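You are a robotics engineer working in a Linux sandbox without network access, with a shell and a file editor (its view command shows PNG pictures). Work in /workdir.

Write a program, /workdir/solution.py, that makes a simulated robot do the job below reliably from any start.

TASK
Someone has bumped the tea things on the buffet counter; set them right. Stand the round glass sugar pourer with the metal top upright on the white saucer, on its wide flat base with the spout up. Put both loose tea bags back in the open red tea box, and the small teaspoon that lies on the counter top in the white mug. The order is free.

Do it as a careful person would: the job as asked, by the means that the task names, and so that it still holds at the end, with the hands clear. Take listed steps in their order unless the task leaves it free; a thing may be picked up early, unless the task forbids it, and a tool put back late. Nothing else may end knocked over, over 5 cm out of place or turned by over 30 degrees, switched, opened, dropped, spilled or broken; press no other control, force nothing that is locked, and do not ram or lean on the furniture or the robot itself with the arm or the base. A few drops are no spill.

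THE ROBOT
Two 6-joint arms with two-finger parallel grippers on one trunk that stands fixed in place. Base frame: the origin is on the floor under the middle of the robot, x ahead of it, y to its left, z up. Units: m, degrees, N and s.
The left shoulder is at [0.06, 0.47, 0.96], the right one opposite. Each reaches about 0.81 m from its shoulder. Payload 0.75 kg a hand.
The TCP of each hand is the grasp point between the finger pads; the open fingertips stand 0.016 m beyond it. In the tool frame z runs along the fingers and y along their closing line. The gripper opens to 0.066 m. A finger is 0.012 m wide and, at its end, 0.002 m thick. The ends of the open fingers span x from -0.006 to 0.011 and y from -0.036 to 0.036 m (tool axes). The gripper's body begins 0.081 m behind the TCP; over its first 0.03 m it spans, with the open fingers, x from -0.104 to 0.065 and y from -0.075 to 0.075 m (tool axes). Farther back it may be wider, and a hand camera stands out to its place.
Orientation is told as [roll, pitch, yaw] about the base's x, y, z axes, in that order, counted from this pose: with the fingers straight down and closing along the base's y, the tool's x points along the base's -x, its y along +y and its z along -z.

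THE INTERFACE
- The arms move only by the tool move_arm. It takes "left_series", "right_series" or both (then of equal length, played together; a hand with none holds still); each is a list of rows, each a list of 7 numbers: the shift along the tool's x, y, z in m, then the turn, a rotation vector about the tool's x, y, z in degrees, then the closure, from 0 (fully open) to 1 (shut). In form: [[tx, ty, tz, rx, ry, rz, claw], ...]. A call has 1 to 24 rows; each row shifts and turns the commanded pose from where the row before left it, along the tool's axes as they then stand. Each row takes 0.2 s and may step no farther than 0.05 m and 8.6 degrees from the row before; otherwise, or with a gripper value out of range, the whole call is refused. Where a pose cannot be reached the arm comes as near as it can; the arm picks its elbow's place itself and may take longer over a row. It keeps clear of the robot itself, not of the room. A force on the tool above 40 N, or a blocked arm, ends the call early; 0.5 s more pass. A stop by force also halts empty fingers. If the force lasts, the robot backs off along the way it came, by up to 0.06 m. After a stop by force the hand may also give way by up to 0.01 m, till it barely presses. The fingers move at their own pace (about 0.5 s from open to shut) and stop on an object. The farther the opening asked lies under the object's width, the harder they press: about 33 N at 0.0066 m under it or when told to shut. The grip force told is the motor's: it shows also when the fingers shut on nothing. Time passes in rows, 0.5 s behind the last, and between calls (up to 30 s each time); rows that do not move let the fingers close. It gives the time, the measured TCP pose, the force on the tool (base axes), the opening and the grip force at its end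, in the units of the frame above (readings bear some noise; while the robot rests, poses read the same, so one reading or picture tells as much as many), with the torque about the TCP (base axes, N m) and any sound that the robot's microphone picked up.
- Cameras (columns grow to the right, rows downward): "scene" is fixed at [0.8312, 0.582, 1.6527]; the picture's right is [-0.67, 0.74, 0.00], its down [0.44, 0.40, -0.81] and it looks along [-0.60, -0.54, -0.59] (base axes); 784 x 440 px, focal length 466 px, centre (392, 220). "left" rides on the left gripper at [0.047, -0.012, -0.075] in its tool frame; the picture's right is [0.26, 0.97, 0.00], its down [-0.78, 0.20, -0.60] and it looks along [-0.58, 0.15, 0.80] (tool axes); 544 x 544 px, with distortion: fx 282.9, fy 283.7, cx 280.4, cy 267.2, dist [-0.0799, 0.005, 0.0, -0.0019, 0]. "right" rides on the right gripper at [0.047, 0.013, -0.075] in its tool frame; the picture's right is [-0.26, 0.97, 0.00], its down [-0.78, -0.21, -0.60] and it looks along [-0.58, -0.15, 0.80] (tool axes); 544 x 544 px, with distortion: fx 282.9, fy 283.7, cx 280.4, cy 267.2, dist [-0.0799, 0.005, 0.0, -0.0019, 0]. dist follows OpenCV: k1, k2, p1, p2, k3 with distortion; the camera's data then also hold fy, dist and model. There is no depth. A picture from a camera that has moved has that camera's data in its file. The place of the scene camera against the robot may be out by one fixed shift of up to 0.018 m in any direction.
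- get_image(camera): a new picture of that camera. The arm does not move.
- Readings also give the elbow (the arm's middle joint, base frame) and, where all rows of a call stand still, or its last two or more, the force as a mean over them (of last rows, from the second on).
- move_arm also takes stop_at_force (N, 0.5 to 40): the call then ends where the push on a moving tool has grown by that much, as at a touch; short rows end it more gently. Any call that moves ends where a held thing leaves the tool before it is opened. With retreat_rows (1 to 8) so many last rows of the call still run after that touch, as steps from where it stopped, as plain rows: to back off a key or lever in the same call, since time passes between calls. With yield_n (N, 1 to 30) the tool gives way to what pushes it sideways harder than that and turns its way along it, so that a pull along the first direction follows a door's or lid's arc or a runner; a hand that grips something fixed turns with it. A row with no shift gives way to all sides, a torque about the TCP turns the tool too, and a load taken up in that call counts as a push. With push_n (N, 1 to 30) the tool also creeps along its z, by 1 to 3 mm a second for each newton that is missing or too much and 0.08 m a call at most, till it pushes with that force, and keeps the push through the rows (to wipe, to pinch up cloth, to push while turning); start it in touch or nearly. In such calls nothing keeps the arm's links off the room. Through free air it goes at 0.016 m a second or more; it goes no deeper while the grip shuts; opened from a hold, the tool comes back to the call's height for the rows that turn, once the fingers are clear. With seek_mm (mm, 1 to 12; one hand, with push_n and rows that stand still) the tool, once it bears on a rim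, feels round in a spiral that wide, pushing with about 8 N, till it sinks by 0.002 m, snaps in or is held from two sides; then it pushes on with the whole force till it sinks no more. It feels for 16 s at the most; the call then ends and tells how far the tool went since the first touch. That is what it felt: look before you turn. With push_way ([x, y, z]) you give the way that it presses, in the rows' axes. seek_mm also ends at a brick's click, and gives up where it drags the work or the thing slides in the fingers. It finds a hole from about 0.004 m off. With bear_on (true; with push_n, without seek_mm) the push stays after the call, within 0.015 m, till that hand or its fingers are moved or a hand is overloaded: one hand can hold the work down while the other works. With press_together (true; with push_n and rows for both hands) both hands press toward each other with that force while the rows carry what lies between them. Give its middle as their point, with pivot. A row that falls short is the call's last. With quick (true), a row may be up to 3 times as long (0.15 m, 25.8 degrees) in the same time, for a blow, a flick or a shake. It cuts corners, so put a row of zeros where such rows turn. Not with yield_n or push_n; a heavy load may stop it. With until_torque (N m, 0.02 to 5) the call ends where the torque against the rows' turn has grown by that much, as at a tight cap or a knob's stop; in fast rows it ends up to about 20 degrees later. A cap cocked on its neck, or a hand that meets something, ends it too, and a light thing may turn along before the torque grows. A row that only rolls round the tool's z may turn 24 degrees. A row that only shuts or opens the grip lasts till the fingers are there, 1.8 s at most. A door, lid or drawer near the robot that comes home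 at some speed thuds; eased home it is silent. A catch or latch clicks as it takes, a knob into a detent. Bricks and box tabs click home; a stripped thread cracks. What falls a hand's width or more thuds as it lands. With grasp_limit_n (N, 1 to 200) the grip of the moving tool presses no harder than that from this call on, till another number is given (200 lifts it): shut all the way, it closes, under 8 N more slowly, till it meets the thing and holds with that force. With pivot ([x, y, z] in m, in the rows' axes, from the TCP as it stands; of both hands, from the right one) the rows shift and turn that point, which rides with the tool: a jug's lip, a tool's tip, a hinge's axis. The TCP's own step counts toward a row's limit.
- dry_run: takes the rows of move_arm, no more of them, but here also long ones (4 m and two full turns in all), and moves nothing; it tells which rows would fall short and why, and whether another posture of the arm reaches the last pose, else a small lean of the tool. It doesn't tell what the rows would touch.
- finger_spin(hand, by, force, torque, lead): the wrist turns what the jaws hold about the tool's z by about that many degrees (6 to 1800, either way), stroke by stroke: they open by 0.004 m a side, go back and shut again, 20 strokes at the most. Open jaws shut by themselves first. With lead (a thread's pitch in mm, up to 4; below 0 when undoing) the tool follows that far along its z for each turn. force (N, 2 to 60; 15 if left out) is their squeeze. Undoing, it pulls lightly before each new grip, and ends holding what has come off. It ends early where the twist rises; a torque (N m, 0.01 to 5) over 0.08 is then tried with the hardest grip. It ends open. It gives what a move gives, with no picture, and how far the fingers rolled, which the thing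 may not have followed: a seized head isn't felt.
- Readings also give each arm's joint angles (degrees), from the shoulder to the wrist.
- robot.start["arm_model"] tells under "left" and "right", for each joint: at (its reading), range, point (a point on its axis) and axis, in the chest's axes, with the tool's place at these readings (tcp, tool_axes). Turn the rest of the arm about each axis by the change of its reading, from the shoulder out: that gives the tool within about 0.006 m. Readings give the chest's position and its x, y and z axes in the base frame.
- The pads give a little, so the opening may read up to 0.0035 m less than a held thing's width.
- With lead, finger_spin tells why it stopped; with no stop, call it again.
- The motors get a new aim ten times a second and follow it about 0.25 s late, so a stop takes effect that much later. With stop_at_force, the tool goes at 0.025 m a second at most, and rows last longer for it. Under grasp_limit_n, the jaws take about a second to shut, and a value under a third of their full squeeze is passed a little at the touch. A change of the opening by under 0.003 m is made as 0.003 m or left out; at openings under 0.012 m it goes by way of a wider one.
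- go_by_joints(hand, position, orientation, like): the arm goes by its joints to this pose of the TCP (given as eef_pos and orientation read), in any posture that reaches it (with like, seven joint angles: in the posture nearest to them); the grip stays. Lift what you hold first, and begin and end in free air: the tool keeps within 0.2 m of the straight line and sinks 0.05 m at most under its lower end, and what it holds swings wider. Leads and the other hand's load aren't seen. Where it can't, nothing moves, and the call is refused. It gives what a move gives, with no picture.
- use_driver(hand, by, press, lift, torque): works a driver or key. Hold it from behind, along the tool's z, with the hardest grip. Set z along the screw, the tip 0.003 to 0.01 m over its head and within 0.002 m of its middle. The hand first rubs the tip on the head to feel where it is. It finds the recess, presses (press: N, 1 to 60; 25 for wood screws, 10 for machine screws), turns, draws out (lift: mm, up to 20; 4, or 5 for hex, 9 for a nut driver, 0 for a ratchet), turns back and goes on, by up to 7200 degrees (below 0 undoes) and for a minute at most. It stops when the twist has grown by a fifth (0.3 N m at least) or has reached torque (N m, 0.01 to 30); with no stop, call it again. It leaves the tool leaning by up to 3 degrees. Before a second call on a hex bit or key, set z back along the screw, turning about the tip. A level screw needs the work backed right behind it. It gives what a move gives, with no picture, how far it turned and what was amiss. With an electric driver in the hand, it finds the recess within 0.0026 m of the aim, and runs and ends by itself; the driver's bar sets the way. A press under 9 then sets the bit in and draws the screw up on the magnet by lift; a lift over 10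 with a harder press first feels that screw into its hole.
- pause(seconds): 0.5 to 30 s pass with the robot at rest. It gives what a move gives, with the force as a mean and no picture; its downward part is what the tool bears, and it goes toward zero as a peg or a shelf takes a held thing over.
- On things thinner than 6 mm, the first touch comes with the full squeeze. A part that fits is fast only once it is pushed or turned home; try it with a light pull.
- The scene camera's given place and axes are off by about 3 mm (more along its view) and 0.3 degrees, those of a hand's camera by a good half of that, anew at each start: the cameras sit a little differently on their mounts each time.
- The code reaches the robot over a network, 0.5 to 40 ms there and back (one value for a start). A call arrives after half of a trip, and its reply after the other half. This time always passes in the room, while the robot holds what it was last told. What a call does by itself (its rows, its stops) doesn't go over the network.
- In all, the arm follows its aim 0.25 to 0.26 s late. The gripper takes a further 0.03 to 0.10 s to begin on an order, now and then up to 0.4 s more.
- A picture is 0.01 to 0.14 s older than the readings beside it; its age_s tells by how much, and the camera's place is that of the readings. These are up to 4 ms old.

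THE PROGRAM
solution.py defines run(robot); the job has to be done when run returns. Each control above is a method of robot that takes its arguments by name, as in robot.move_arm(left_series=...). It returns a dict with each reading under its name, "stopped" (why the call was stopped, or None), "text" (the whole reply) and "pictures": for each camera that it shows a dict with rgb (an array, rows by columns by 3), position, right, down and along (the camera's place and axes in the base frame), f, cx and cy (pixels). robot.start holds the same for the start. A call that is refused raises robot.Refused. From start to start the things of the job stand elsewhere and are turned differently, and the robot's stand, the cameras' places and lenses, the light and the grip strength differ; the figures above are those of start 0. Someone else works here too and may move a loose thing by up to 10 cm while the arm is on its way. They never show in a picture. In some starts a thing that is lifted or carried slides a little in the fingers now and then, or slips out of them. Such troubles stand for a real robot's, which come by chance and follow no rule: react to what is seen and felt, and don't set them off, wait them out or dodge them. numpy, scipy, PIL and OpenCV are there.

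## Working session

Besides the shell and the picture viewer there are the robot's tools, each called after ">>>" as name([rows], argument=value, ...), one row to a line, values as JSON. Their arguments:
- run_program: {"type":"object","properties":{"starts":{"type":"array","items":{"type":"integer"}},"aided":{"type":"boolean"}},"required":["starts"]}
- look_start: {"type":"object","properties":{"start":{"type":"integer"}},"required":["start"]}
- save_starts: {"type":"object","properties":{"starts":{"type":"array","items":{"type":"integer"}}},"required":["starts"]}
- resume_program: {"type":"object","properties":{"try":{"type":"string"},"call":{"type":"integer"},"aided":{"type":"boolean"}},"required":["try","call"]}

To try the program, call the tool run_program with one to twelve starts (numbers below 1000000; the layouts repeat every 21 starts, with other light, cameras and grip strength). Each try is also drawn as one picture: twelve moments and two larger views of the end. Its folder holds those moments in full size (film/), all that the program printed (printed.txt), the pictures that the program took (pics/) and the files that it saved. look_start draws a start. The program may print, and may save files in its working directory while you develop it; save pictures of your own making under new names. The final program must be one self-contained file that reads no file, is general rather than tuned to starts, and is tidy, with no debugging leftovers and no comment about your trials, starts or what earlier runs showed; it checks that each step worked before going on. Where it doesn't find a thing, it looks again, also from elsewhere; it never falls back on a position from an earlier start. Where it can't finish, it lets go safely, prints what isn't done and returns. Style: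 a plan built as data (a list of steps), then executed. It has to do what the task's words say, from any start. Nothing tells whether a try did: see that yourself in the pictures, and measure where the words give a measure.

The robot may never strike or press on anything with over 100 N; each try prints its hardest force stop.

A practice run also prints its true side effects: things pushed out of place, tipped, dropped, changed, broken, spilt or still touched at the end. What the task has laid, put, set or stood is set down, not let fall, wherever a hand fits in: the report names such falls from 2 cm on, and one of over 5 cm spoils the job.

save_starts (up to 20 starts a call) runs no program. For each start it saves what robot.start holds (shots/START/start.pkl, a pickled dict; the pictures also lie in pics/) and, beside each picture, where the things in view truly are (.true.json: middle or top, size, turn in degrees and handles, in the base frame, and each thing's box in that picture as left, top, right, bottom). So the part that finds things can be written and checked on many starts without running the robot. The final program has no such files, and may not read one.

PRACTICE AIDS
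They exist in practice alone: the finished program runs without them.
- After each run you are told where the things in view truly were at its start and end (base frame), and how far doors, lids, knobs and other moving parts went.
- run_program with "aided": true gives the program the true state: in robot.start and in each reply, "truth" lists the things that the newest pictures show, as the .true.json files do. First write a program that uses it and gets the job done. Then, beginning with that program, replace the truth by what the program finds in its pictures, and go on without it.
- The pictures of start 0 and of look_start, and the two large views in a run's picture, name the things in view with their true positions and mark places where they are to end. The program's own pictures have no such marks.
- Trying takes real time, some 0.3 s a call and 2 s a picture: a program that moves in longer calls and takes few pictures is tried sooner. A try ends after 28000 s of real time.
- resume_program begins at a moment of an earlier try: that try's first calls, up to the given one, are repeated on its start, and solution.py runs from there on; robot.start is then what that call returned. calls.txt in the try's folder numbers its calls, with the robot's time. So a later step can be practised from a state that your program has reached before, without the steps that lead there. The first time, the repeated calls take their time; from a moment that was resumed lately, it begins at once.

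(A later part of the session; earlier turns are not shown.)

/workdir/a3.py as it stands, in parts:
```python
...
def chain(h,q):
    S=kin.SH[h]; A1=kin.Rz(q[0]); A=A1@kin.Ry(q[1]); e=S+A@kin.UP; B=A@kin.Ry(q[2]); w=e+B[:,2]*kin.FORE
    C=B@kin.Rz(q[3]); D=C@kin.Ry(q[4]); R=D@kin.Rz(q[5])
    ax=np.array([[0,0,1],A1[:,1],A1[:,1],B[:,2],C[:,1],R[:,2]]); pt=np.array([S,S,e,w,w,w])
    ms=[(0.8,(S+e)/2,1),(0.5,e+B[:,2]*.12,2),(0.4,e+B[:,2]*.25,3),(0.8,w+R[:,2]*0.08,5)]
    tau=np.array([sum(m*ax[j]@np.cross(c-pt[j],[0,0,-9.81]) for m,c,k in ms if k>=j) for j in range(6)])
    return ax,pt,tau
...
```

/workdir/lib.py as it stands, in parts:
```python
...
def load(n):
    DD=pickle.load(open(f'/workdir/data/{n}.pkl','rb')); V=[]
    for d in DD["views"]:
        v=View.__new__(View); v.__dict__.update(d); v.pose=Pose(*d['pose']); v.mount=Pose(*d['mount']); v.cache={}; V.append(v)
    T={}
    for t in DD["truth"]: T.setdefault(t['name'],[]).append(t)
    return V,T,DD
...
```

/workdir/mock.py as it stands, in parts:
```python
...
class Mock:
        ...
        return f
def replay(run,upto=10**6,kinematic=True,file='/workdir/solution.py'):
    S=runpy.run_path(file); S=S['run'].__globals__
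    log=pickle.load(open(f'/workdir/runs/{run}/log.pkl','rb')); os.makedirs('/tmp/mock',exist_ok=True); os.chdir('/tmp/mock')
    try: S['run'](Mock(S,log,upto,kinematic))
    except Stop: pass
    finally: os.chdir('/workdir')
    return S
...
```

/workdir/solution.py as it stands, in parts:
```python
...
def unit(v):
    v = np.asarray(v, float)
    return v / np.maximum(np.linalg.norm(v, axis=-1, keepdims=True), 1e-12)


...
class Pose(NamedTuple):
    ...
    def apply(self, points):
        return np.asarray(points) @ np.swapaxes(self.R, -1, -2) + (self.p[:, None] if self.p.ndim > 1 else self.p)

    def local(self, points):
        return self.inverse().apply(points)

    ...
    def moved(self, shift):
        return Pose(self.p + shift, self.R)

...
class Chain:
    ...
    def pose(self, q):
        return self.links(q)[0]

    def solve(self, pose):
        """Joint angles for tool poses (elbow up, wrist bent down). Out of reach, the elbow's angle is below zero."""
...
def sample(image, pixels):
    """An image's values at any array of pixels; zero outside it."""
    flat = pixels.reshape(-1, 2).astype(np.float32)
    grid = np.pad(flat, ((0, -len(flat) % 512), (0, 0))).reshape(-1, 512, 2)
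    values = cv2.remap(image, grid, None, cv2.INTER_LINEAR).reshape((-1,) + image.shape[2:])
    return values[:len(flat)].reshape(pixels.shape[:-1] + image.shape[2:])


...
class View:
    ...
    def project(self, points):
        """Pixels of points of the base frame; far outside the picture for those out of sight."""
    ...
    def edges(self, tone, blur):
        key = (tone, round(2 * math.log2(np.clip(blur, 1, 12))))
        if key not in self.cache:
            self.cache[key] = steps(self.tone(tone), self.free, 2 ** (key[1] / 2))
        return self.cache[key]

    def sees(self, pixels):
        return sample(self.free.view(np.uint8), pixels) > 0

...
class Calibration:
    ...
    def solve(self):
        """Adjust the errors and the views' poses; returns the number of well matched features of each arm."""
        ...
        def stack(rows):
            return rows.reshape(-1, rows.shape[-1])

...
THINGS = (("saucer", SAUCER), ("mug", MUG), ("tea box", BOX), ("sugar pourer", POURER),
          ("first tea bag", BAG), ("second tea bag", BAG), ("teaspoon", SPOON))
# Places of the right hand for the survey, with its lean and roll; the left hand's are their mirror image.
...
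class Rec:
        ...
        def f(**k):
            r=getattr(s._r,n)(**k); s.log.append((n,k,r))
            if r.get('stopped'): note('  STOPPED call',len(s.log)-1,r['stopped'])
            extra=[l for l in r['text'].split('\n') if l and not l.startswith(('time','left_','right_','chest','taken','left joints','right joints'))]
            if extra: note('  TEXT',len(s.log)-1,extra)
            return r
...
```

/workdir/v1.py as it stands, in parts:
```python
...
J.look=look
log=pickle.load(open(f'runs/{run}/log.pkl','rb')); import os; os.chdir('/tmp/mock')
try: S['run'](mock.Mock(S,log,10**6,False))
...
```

View /workdir/pics/m.png

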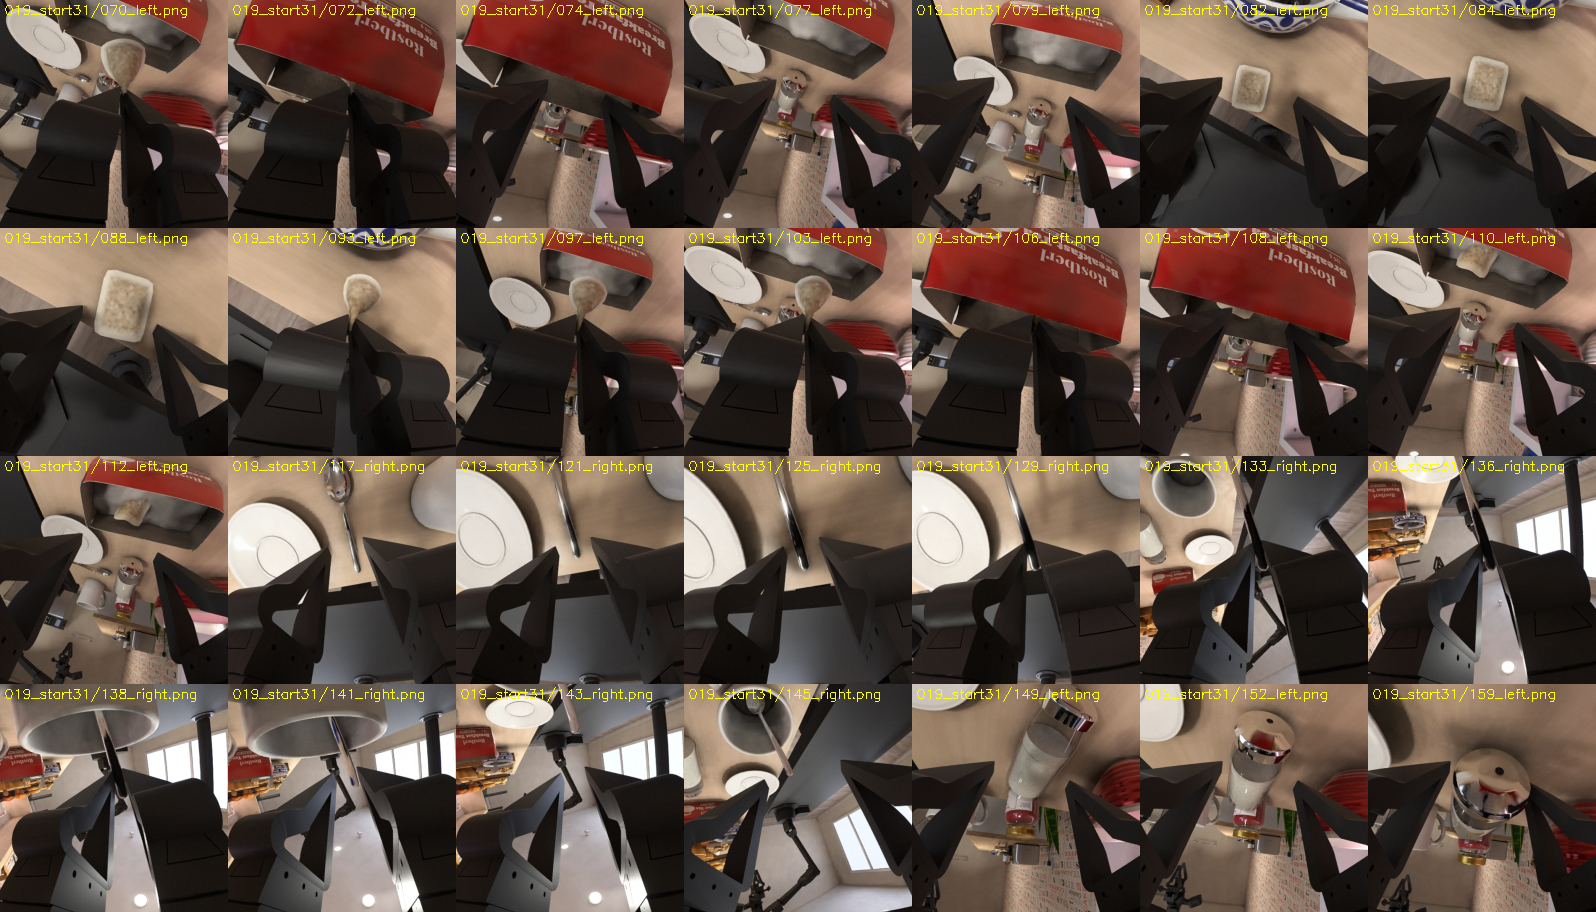

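```bash
cd /workdir && cat > rp.py <<'E'
"""replay helper: S,job=replay(run); job.seen = [(view,tool,opening,call)]"""
import sys,pickle,numpy as np,mock,runpy,os,cv2
np.set_printoptions(precision=4,suppress=True,linewidth=200)
def replay(run,upto=10**6,file=None):
    S=runpy.run_path(file or (f'/workdir/runs/{run}/solution.py' if os.path.exists(f'/workdir/runs/{run}/solution.py') else '/workdir/solution.py')); S=S['run'].__globals__
    jobs=[]; J=S['Job']; oi=J.__init__
    def init(s,r): jobs.append(s); s.seen=[]; s.robot=r; oi(s,r)
    J.__init__=init; ol=J.look
    def look(s,a,*x,**k): v=ol(s,a,*x,**k); s.seen.append((v,a.tool,a.opening,len(s.robot.log)-1)); return v
    J.look=look
    log=pickle.load(open(f'/workdir/runs/{run}/log.pkl','rb')); os.makedirs('/tmp/mock',exist_ok=True); os.chdir('/tmp/mock')
    try: S['run'](mock.Mock(S,log,upto,False))
    except mock.Stop: pass
    finally: os.chdir('/workdir')
    return S,jobs[0],log
def overlay(v,shape,pose,col=(0,255,0),im=None):
    im=v.rgb.copy() if im is None else im
    for e in shape.edges(pose.local(v.pose.p)):
        cv2.polylines(im,[v.project(pose.apply(e.line)).round().astype(np.int32)],False,col,1)
    return im
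def sheet(ims,cols,scale=1):
    ims=[cv2.resize(i,None,fx=scale,fy=scale,interpolation=cv2.INTER_AREA) for i in ims]; ims+=[ims[0]*0]*(-len(ims)%cols)
    cv2.imwrite('/workdir/pics/m.png',np.vstack([np.hstack(ims[k:k+cols]) for k in range(0,len(ims),cols)])[...,::-1])
E
ls runs/019_start28; cat > v2.py <<'E'
from rp import *
S,j,log=replay('019_start28')
v=j.seen[-1][0]; t=j.things['teaspoon']
im=overlay(v,t.shape,t.pose,(255,0,0))
p=S['Pose'](np.array([.4034,-.0617,.9]),S['rot_z'](6.)); f=S['refine'](t.shape,p,[v],[.004,.004,0,0,0,4],rounds=8); print(f)
sheet([overlay(v,t.shape,f.pose,im=im),v.rgb*v.free[...,None]],2)
E
cat > v3.py <<'E'
from rp import *
S,j,log=replay('019_start31')
a=j.arms['left']; print(a.joints,a.offsets); T=a.tool
for dz in (0,.03,.06,.09,.115): print(a.chain.solve(T.moved(np.array([0,-.048*dz/.115,dz]))))
E
python v2.py & python v3.py; wait
```

```text
calls.txt
film
film.png
log.pkl
notes.txt
pics
printed.txt
solution.py
put the teaspoon in the mug: the teaspoon has moved
Find(score=np.float64(0.4072486432917302), pose=Pose(p=array([ 0.4043, -0.0629,  0.9   ]), R=array([[ 0.9942, -0.1074,  0.    ],
       [ 0.1074,  0.9942,  0.    ],
       [ 0.    ,  0.    ,  1.    ]])))
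stand the sugar pourer on the saucer: the left arm cannot go straight there
[-37.1474  36.4712  66.3724 -27.9643  59.1689  61.2044] [ 1.1197 -0.2039 -0.1326 -2.2099  0.307   0.8584]
[-37.1474  36.4712  66.3724 -27.9643  59.1689  61.2044]
[-38.2339  37.065   59.5063 -26.0985  64.2716  56.8849]
[-39.2889  38.7483  50.7812 -24.4897  70.1906  52.5901]
[-40.313   42.3123  38.5962 -23.1299  77.6694  47.999 ]
[-41.1434  50.9267  17.2962 -22.2502  89.073   42.3371]
```

View /workdir/pics/m.png

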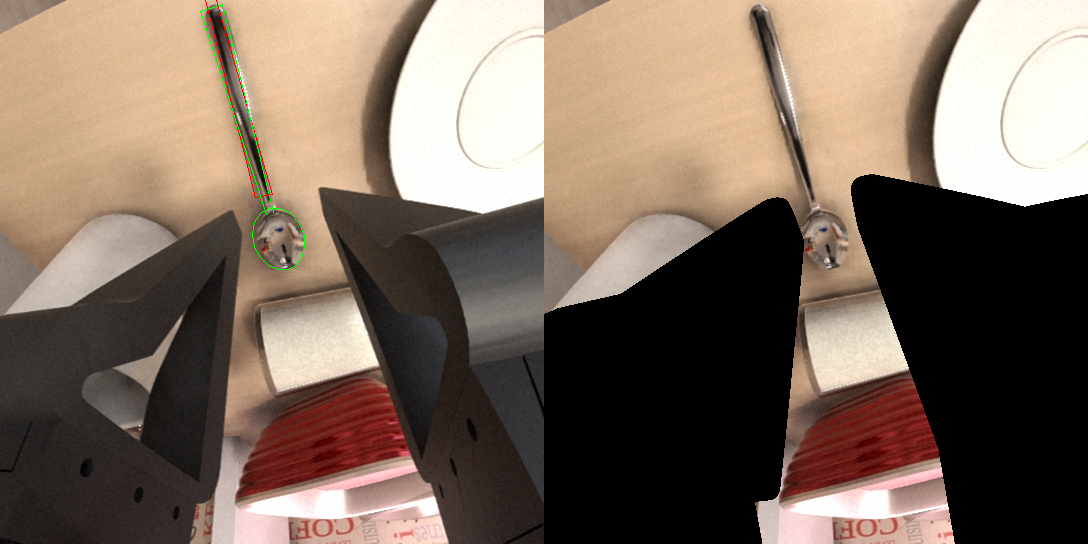

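```bash
cd /workdir
cat > v4.py <<'E'
from lib import *
ims=[]
for n in (130,141,126,129):
    V,T,D=load(n)[:3]
    name={130:'teaspoon',141:'teaspoon',126:'tea bag',129:'sugar pourer'}[n]
    c=[np.array(t['centre']) for t in T if t['name']==name]; c=max(c,key=lambda p:p[1])
    xs=np.arange(-.13,.13,.0007); P=np.stack(np.broadcast_arrays(c[0]-xs[:,None],c[1]-xs[None,:],c[2]),-1)
    best=max(V,key=lambda v:v.sees(v.project(P[::20,::20])).mean()**2*unit(v.pose.p-c)[2]**3)
    ims.append(sample(best.rgb,best.project(P)))
sheet(ims,4)
E
python v4.py
```

```text
Traceback (most recent call last):
  File "/workdir/v4.py", line 6, in <module>
    c=[np.array(t['centre']) for t in T if t['name']==name]; c=max(c,key=lambda p:p[1])
                                           ~^^^^^^^^
TypeError: string indices must be integers, not 'str'
```

View /workdir/pics/m.png

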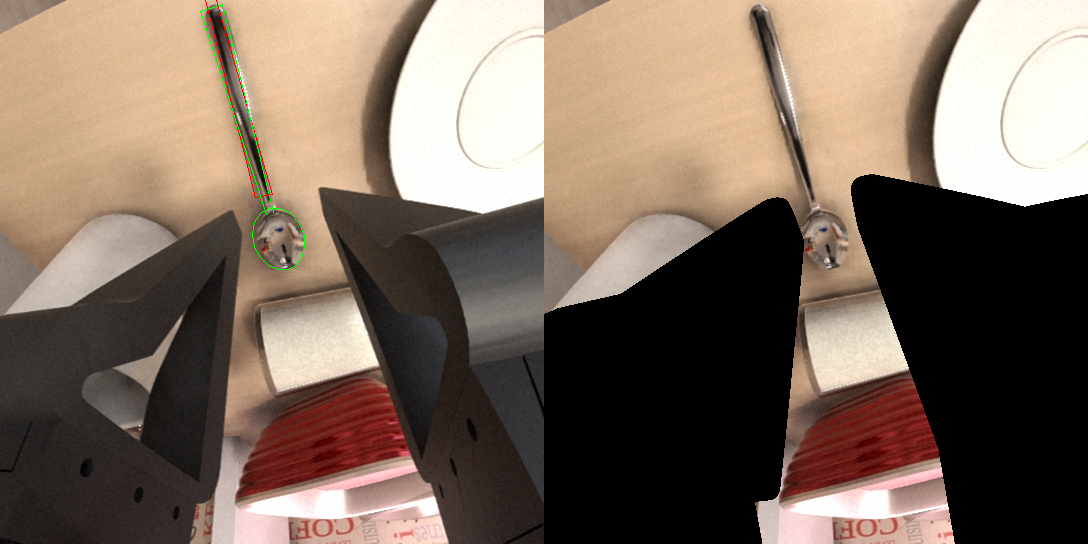

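```bash
cd /workdir && cat lib.py u7.py; sed -n 1,25p u5.py
```

```text
import glob,pickle,json,sys,time
for _f in sorted(glob.glob('/workdir/src/*.py')): exec(compile(open(_f).read(),_f,'exec'))
np.set_printoptions(precision=4,suppress=True,linewidth=160)
CH={'left':Chain([0.06,0.47,0.96]),'right':Chain([0.06,-0.47,0.96])}
def load(n):
    DD=pickle.load(open(f'/workdir/data/{n}.pkl','rb')); V=[]
    for d in DD["views"]:
        v=View.__new__(View); v.__dict__.update(d); v.pose=Pose(*d['pose']); v.mount=Pose(*d['mount']); v.cache={}; V.append(v)
    T={}
    for t in DD["truth"]: T.setdefault(t['name'],[]).append(t)
    return V,T,DD
def sheet(ims,cols,name='pics/m.png'):
    h=max(i.shape[0] for i in ims); w=max(i.shape[1] for i in ims); M=np.zeros((-(-len(ims)//cols)*h,cols*w,3),np.uint8)
    for k,i in enumerate(ims):
        if i.ndim==2: i=np.repeat(i[...,None],3,2)
        M[k//cols*h:k//cols*h+i.shape[0],k%cols*w:k%cols*w+i.shape[1]]=np.clip(i,0,255)
    cv2.imwrite('/workdir/'+name,M[...,::-1])
def centre_of(name,t):
    c=np.array(t['centre'])
    return c+rot_z(t['yaw'])@[-0.019,0,0] if name=='mug' else c
def draw(v,shape,pose,im=None,col=(0,255,0),zoom=1):
    im=v.rgb.copy() if im is None else im
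    for e in shape.edges(pose.local(v.pose.p)):
        for p in v.project(pose.apply(elements(e.line,0.005)[0])): cv2.circle(im,tuple(np.round((p+.5)*zoom-.5).astype(int).tolist()),0 if zoom<2 else 1,col,-1)
    return im
def note(*a): pass
from u5 import *
import os
class A(Arm):
    def __init__(s,side,DD): s.side=side; s.chain=CH[side]; s.offsets=np.degrees(DD['errors'][side][:6])
def setup(n):
    V,T,DD,th=things_of(n); f=f'/tmp/clut{n}.pkl'
    if not os.path.exists(f):
        C=counter_corner(V,th); pickle.dump((tuple(C),clutter_heights(V,th,C)),open(f,'wb'))
    C,h=pickle.load(open(f,'rb')); return V,DD,th,Pose(*C),h
if __name__=='__main__':
  kinds=os.environ.get('K','bsp')
  for n in map(int,sys.argv[1:]):
    V,DD,th,C,h=setup(n); by=lambda k:[t for t in th if t.name==k]; left=list(th)
    for K,cls,t,g,sides in [('b',BagToBoxByItsEnds if 'e' in kinds else BagToBox,b,by('tea box')[0],['left']) for b in by('tea bag')]+[('s',SpoonToMug,by('teaspoon')[0],by('mug')[0],['right']),('p',PourerToSaucer,by('sugar pourer')[0],by('saucer')[0],['right','left'])]:
        left.remove(t)
        if K not in kinds: continue
        t0=time.time(); sp=Space(np.max([h]+[o.heights() for o in left],0),C); t1=time.time(); tr=cls(t,g)
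        for side in sides:
            a=A(side,DD); c,x,y=tr.plan(a,sp); G,op,gc=tr.grips(*x); hold=G.inverse()@t.pose; Rl,hold,rc=tr.releases(hold,*y)
            g1=hand_gaps(sp,G,op).min(); g2=hand_gaps(sp,Rl,tr.width+tr.let_go,hold.apply(tr.outline) if tr.inside else None).min()
            f=lambda v:' '.join('%.0f'%(k*1000 if abs(k)<.07 else k) for k in v)
            print(n,K,side[0],'c%.1f'%c,'gap %.0f %.0f'%(g1*1e3,g2*1e3),'x',f(x),'y',f(y),'el %.0f %.0f'%(a.chain.solve(G)[2],a.chain.solve(Rl)[2]),'%.0fs'%(time.time()-t1),flush=True)
from lib import *
SH={'saucer':SAUCER,'mug':MUG,'tea box':BOX,'tea bag':BAG,'teaspoon':SPOON,'sugar pourer':POURER}
def things_of(n):
    V,T,DD=load(n); th=[]
    for nm,t,p in DD['fits']:
        P=Pose(*p)
        if nm=='mug': P=Pose(P.p,rot_z(t['yaw']))
        if nm=='tea bag': P=Pose(P.p,P.R@rot_z(90))
        th.append(Thing(nm,SH[nm],P))
    return V,T,DD,th
def hshow(h,z=1):
    im=cv2.applyColorMap(np.clip((h-.9)/.135*255,0,255).astype(np.uint8),cv2.COLORMAP_TURBO)[...,::-1].copy(); return im
if __name__=='__main__':
  ims=[]
  for n in map(int,sys.argv[1:]):
    V,T,DD,th=things_of(n); t0=time.time(); C=counter_corner(V,th); h=clutter_heights(V,th,C); print(n,C.p,bearing(C.R[:,0]),time.time()-t0); top=C.local(GROUND)[...,:2].min(-1)>0; feet=np.any([t.heights()>0 for t in th],0)
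    im=hshow(h); im[feet&~ndimage.binary_erosion(feet)]=255; im[top&~ndimage.binary_erosion(top)]=(255,0,255)
    ims.append(cv2.resize(im[::-1,::-1][:200],None,fx=1.25,fy=1.25,interpolation=cv2.INTER_NEAREST))
  sheet(ims,4)
```

```bash
cd /workdir && sed -i "s/for t in T if t\['name'\]==name\]/for t in T[name]]/" v4.py && python v4.py
```

```text
(no output)
```

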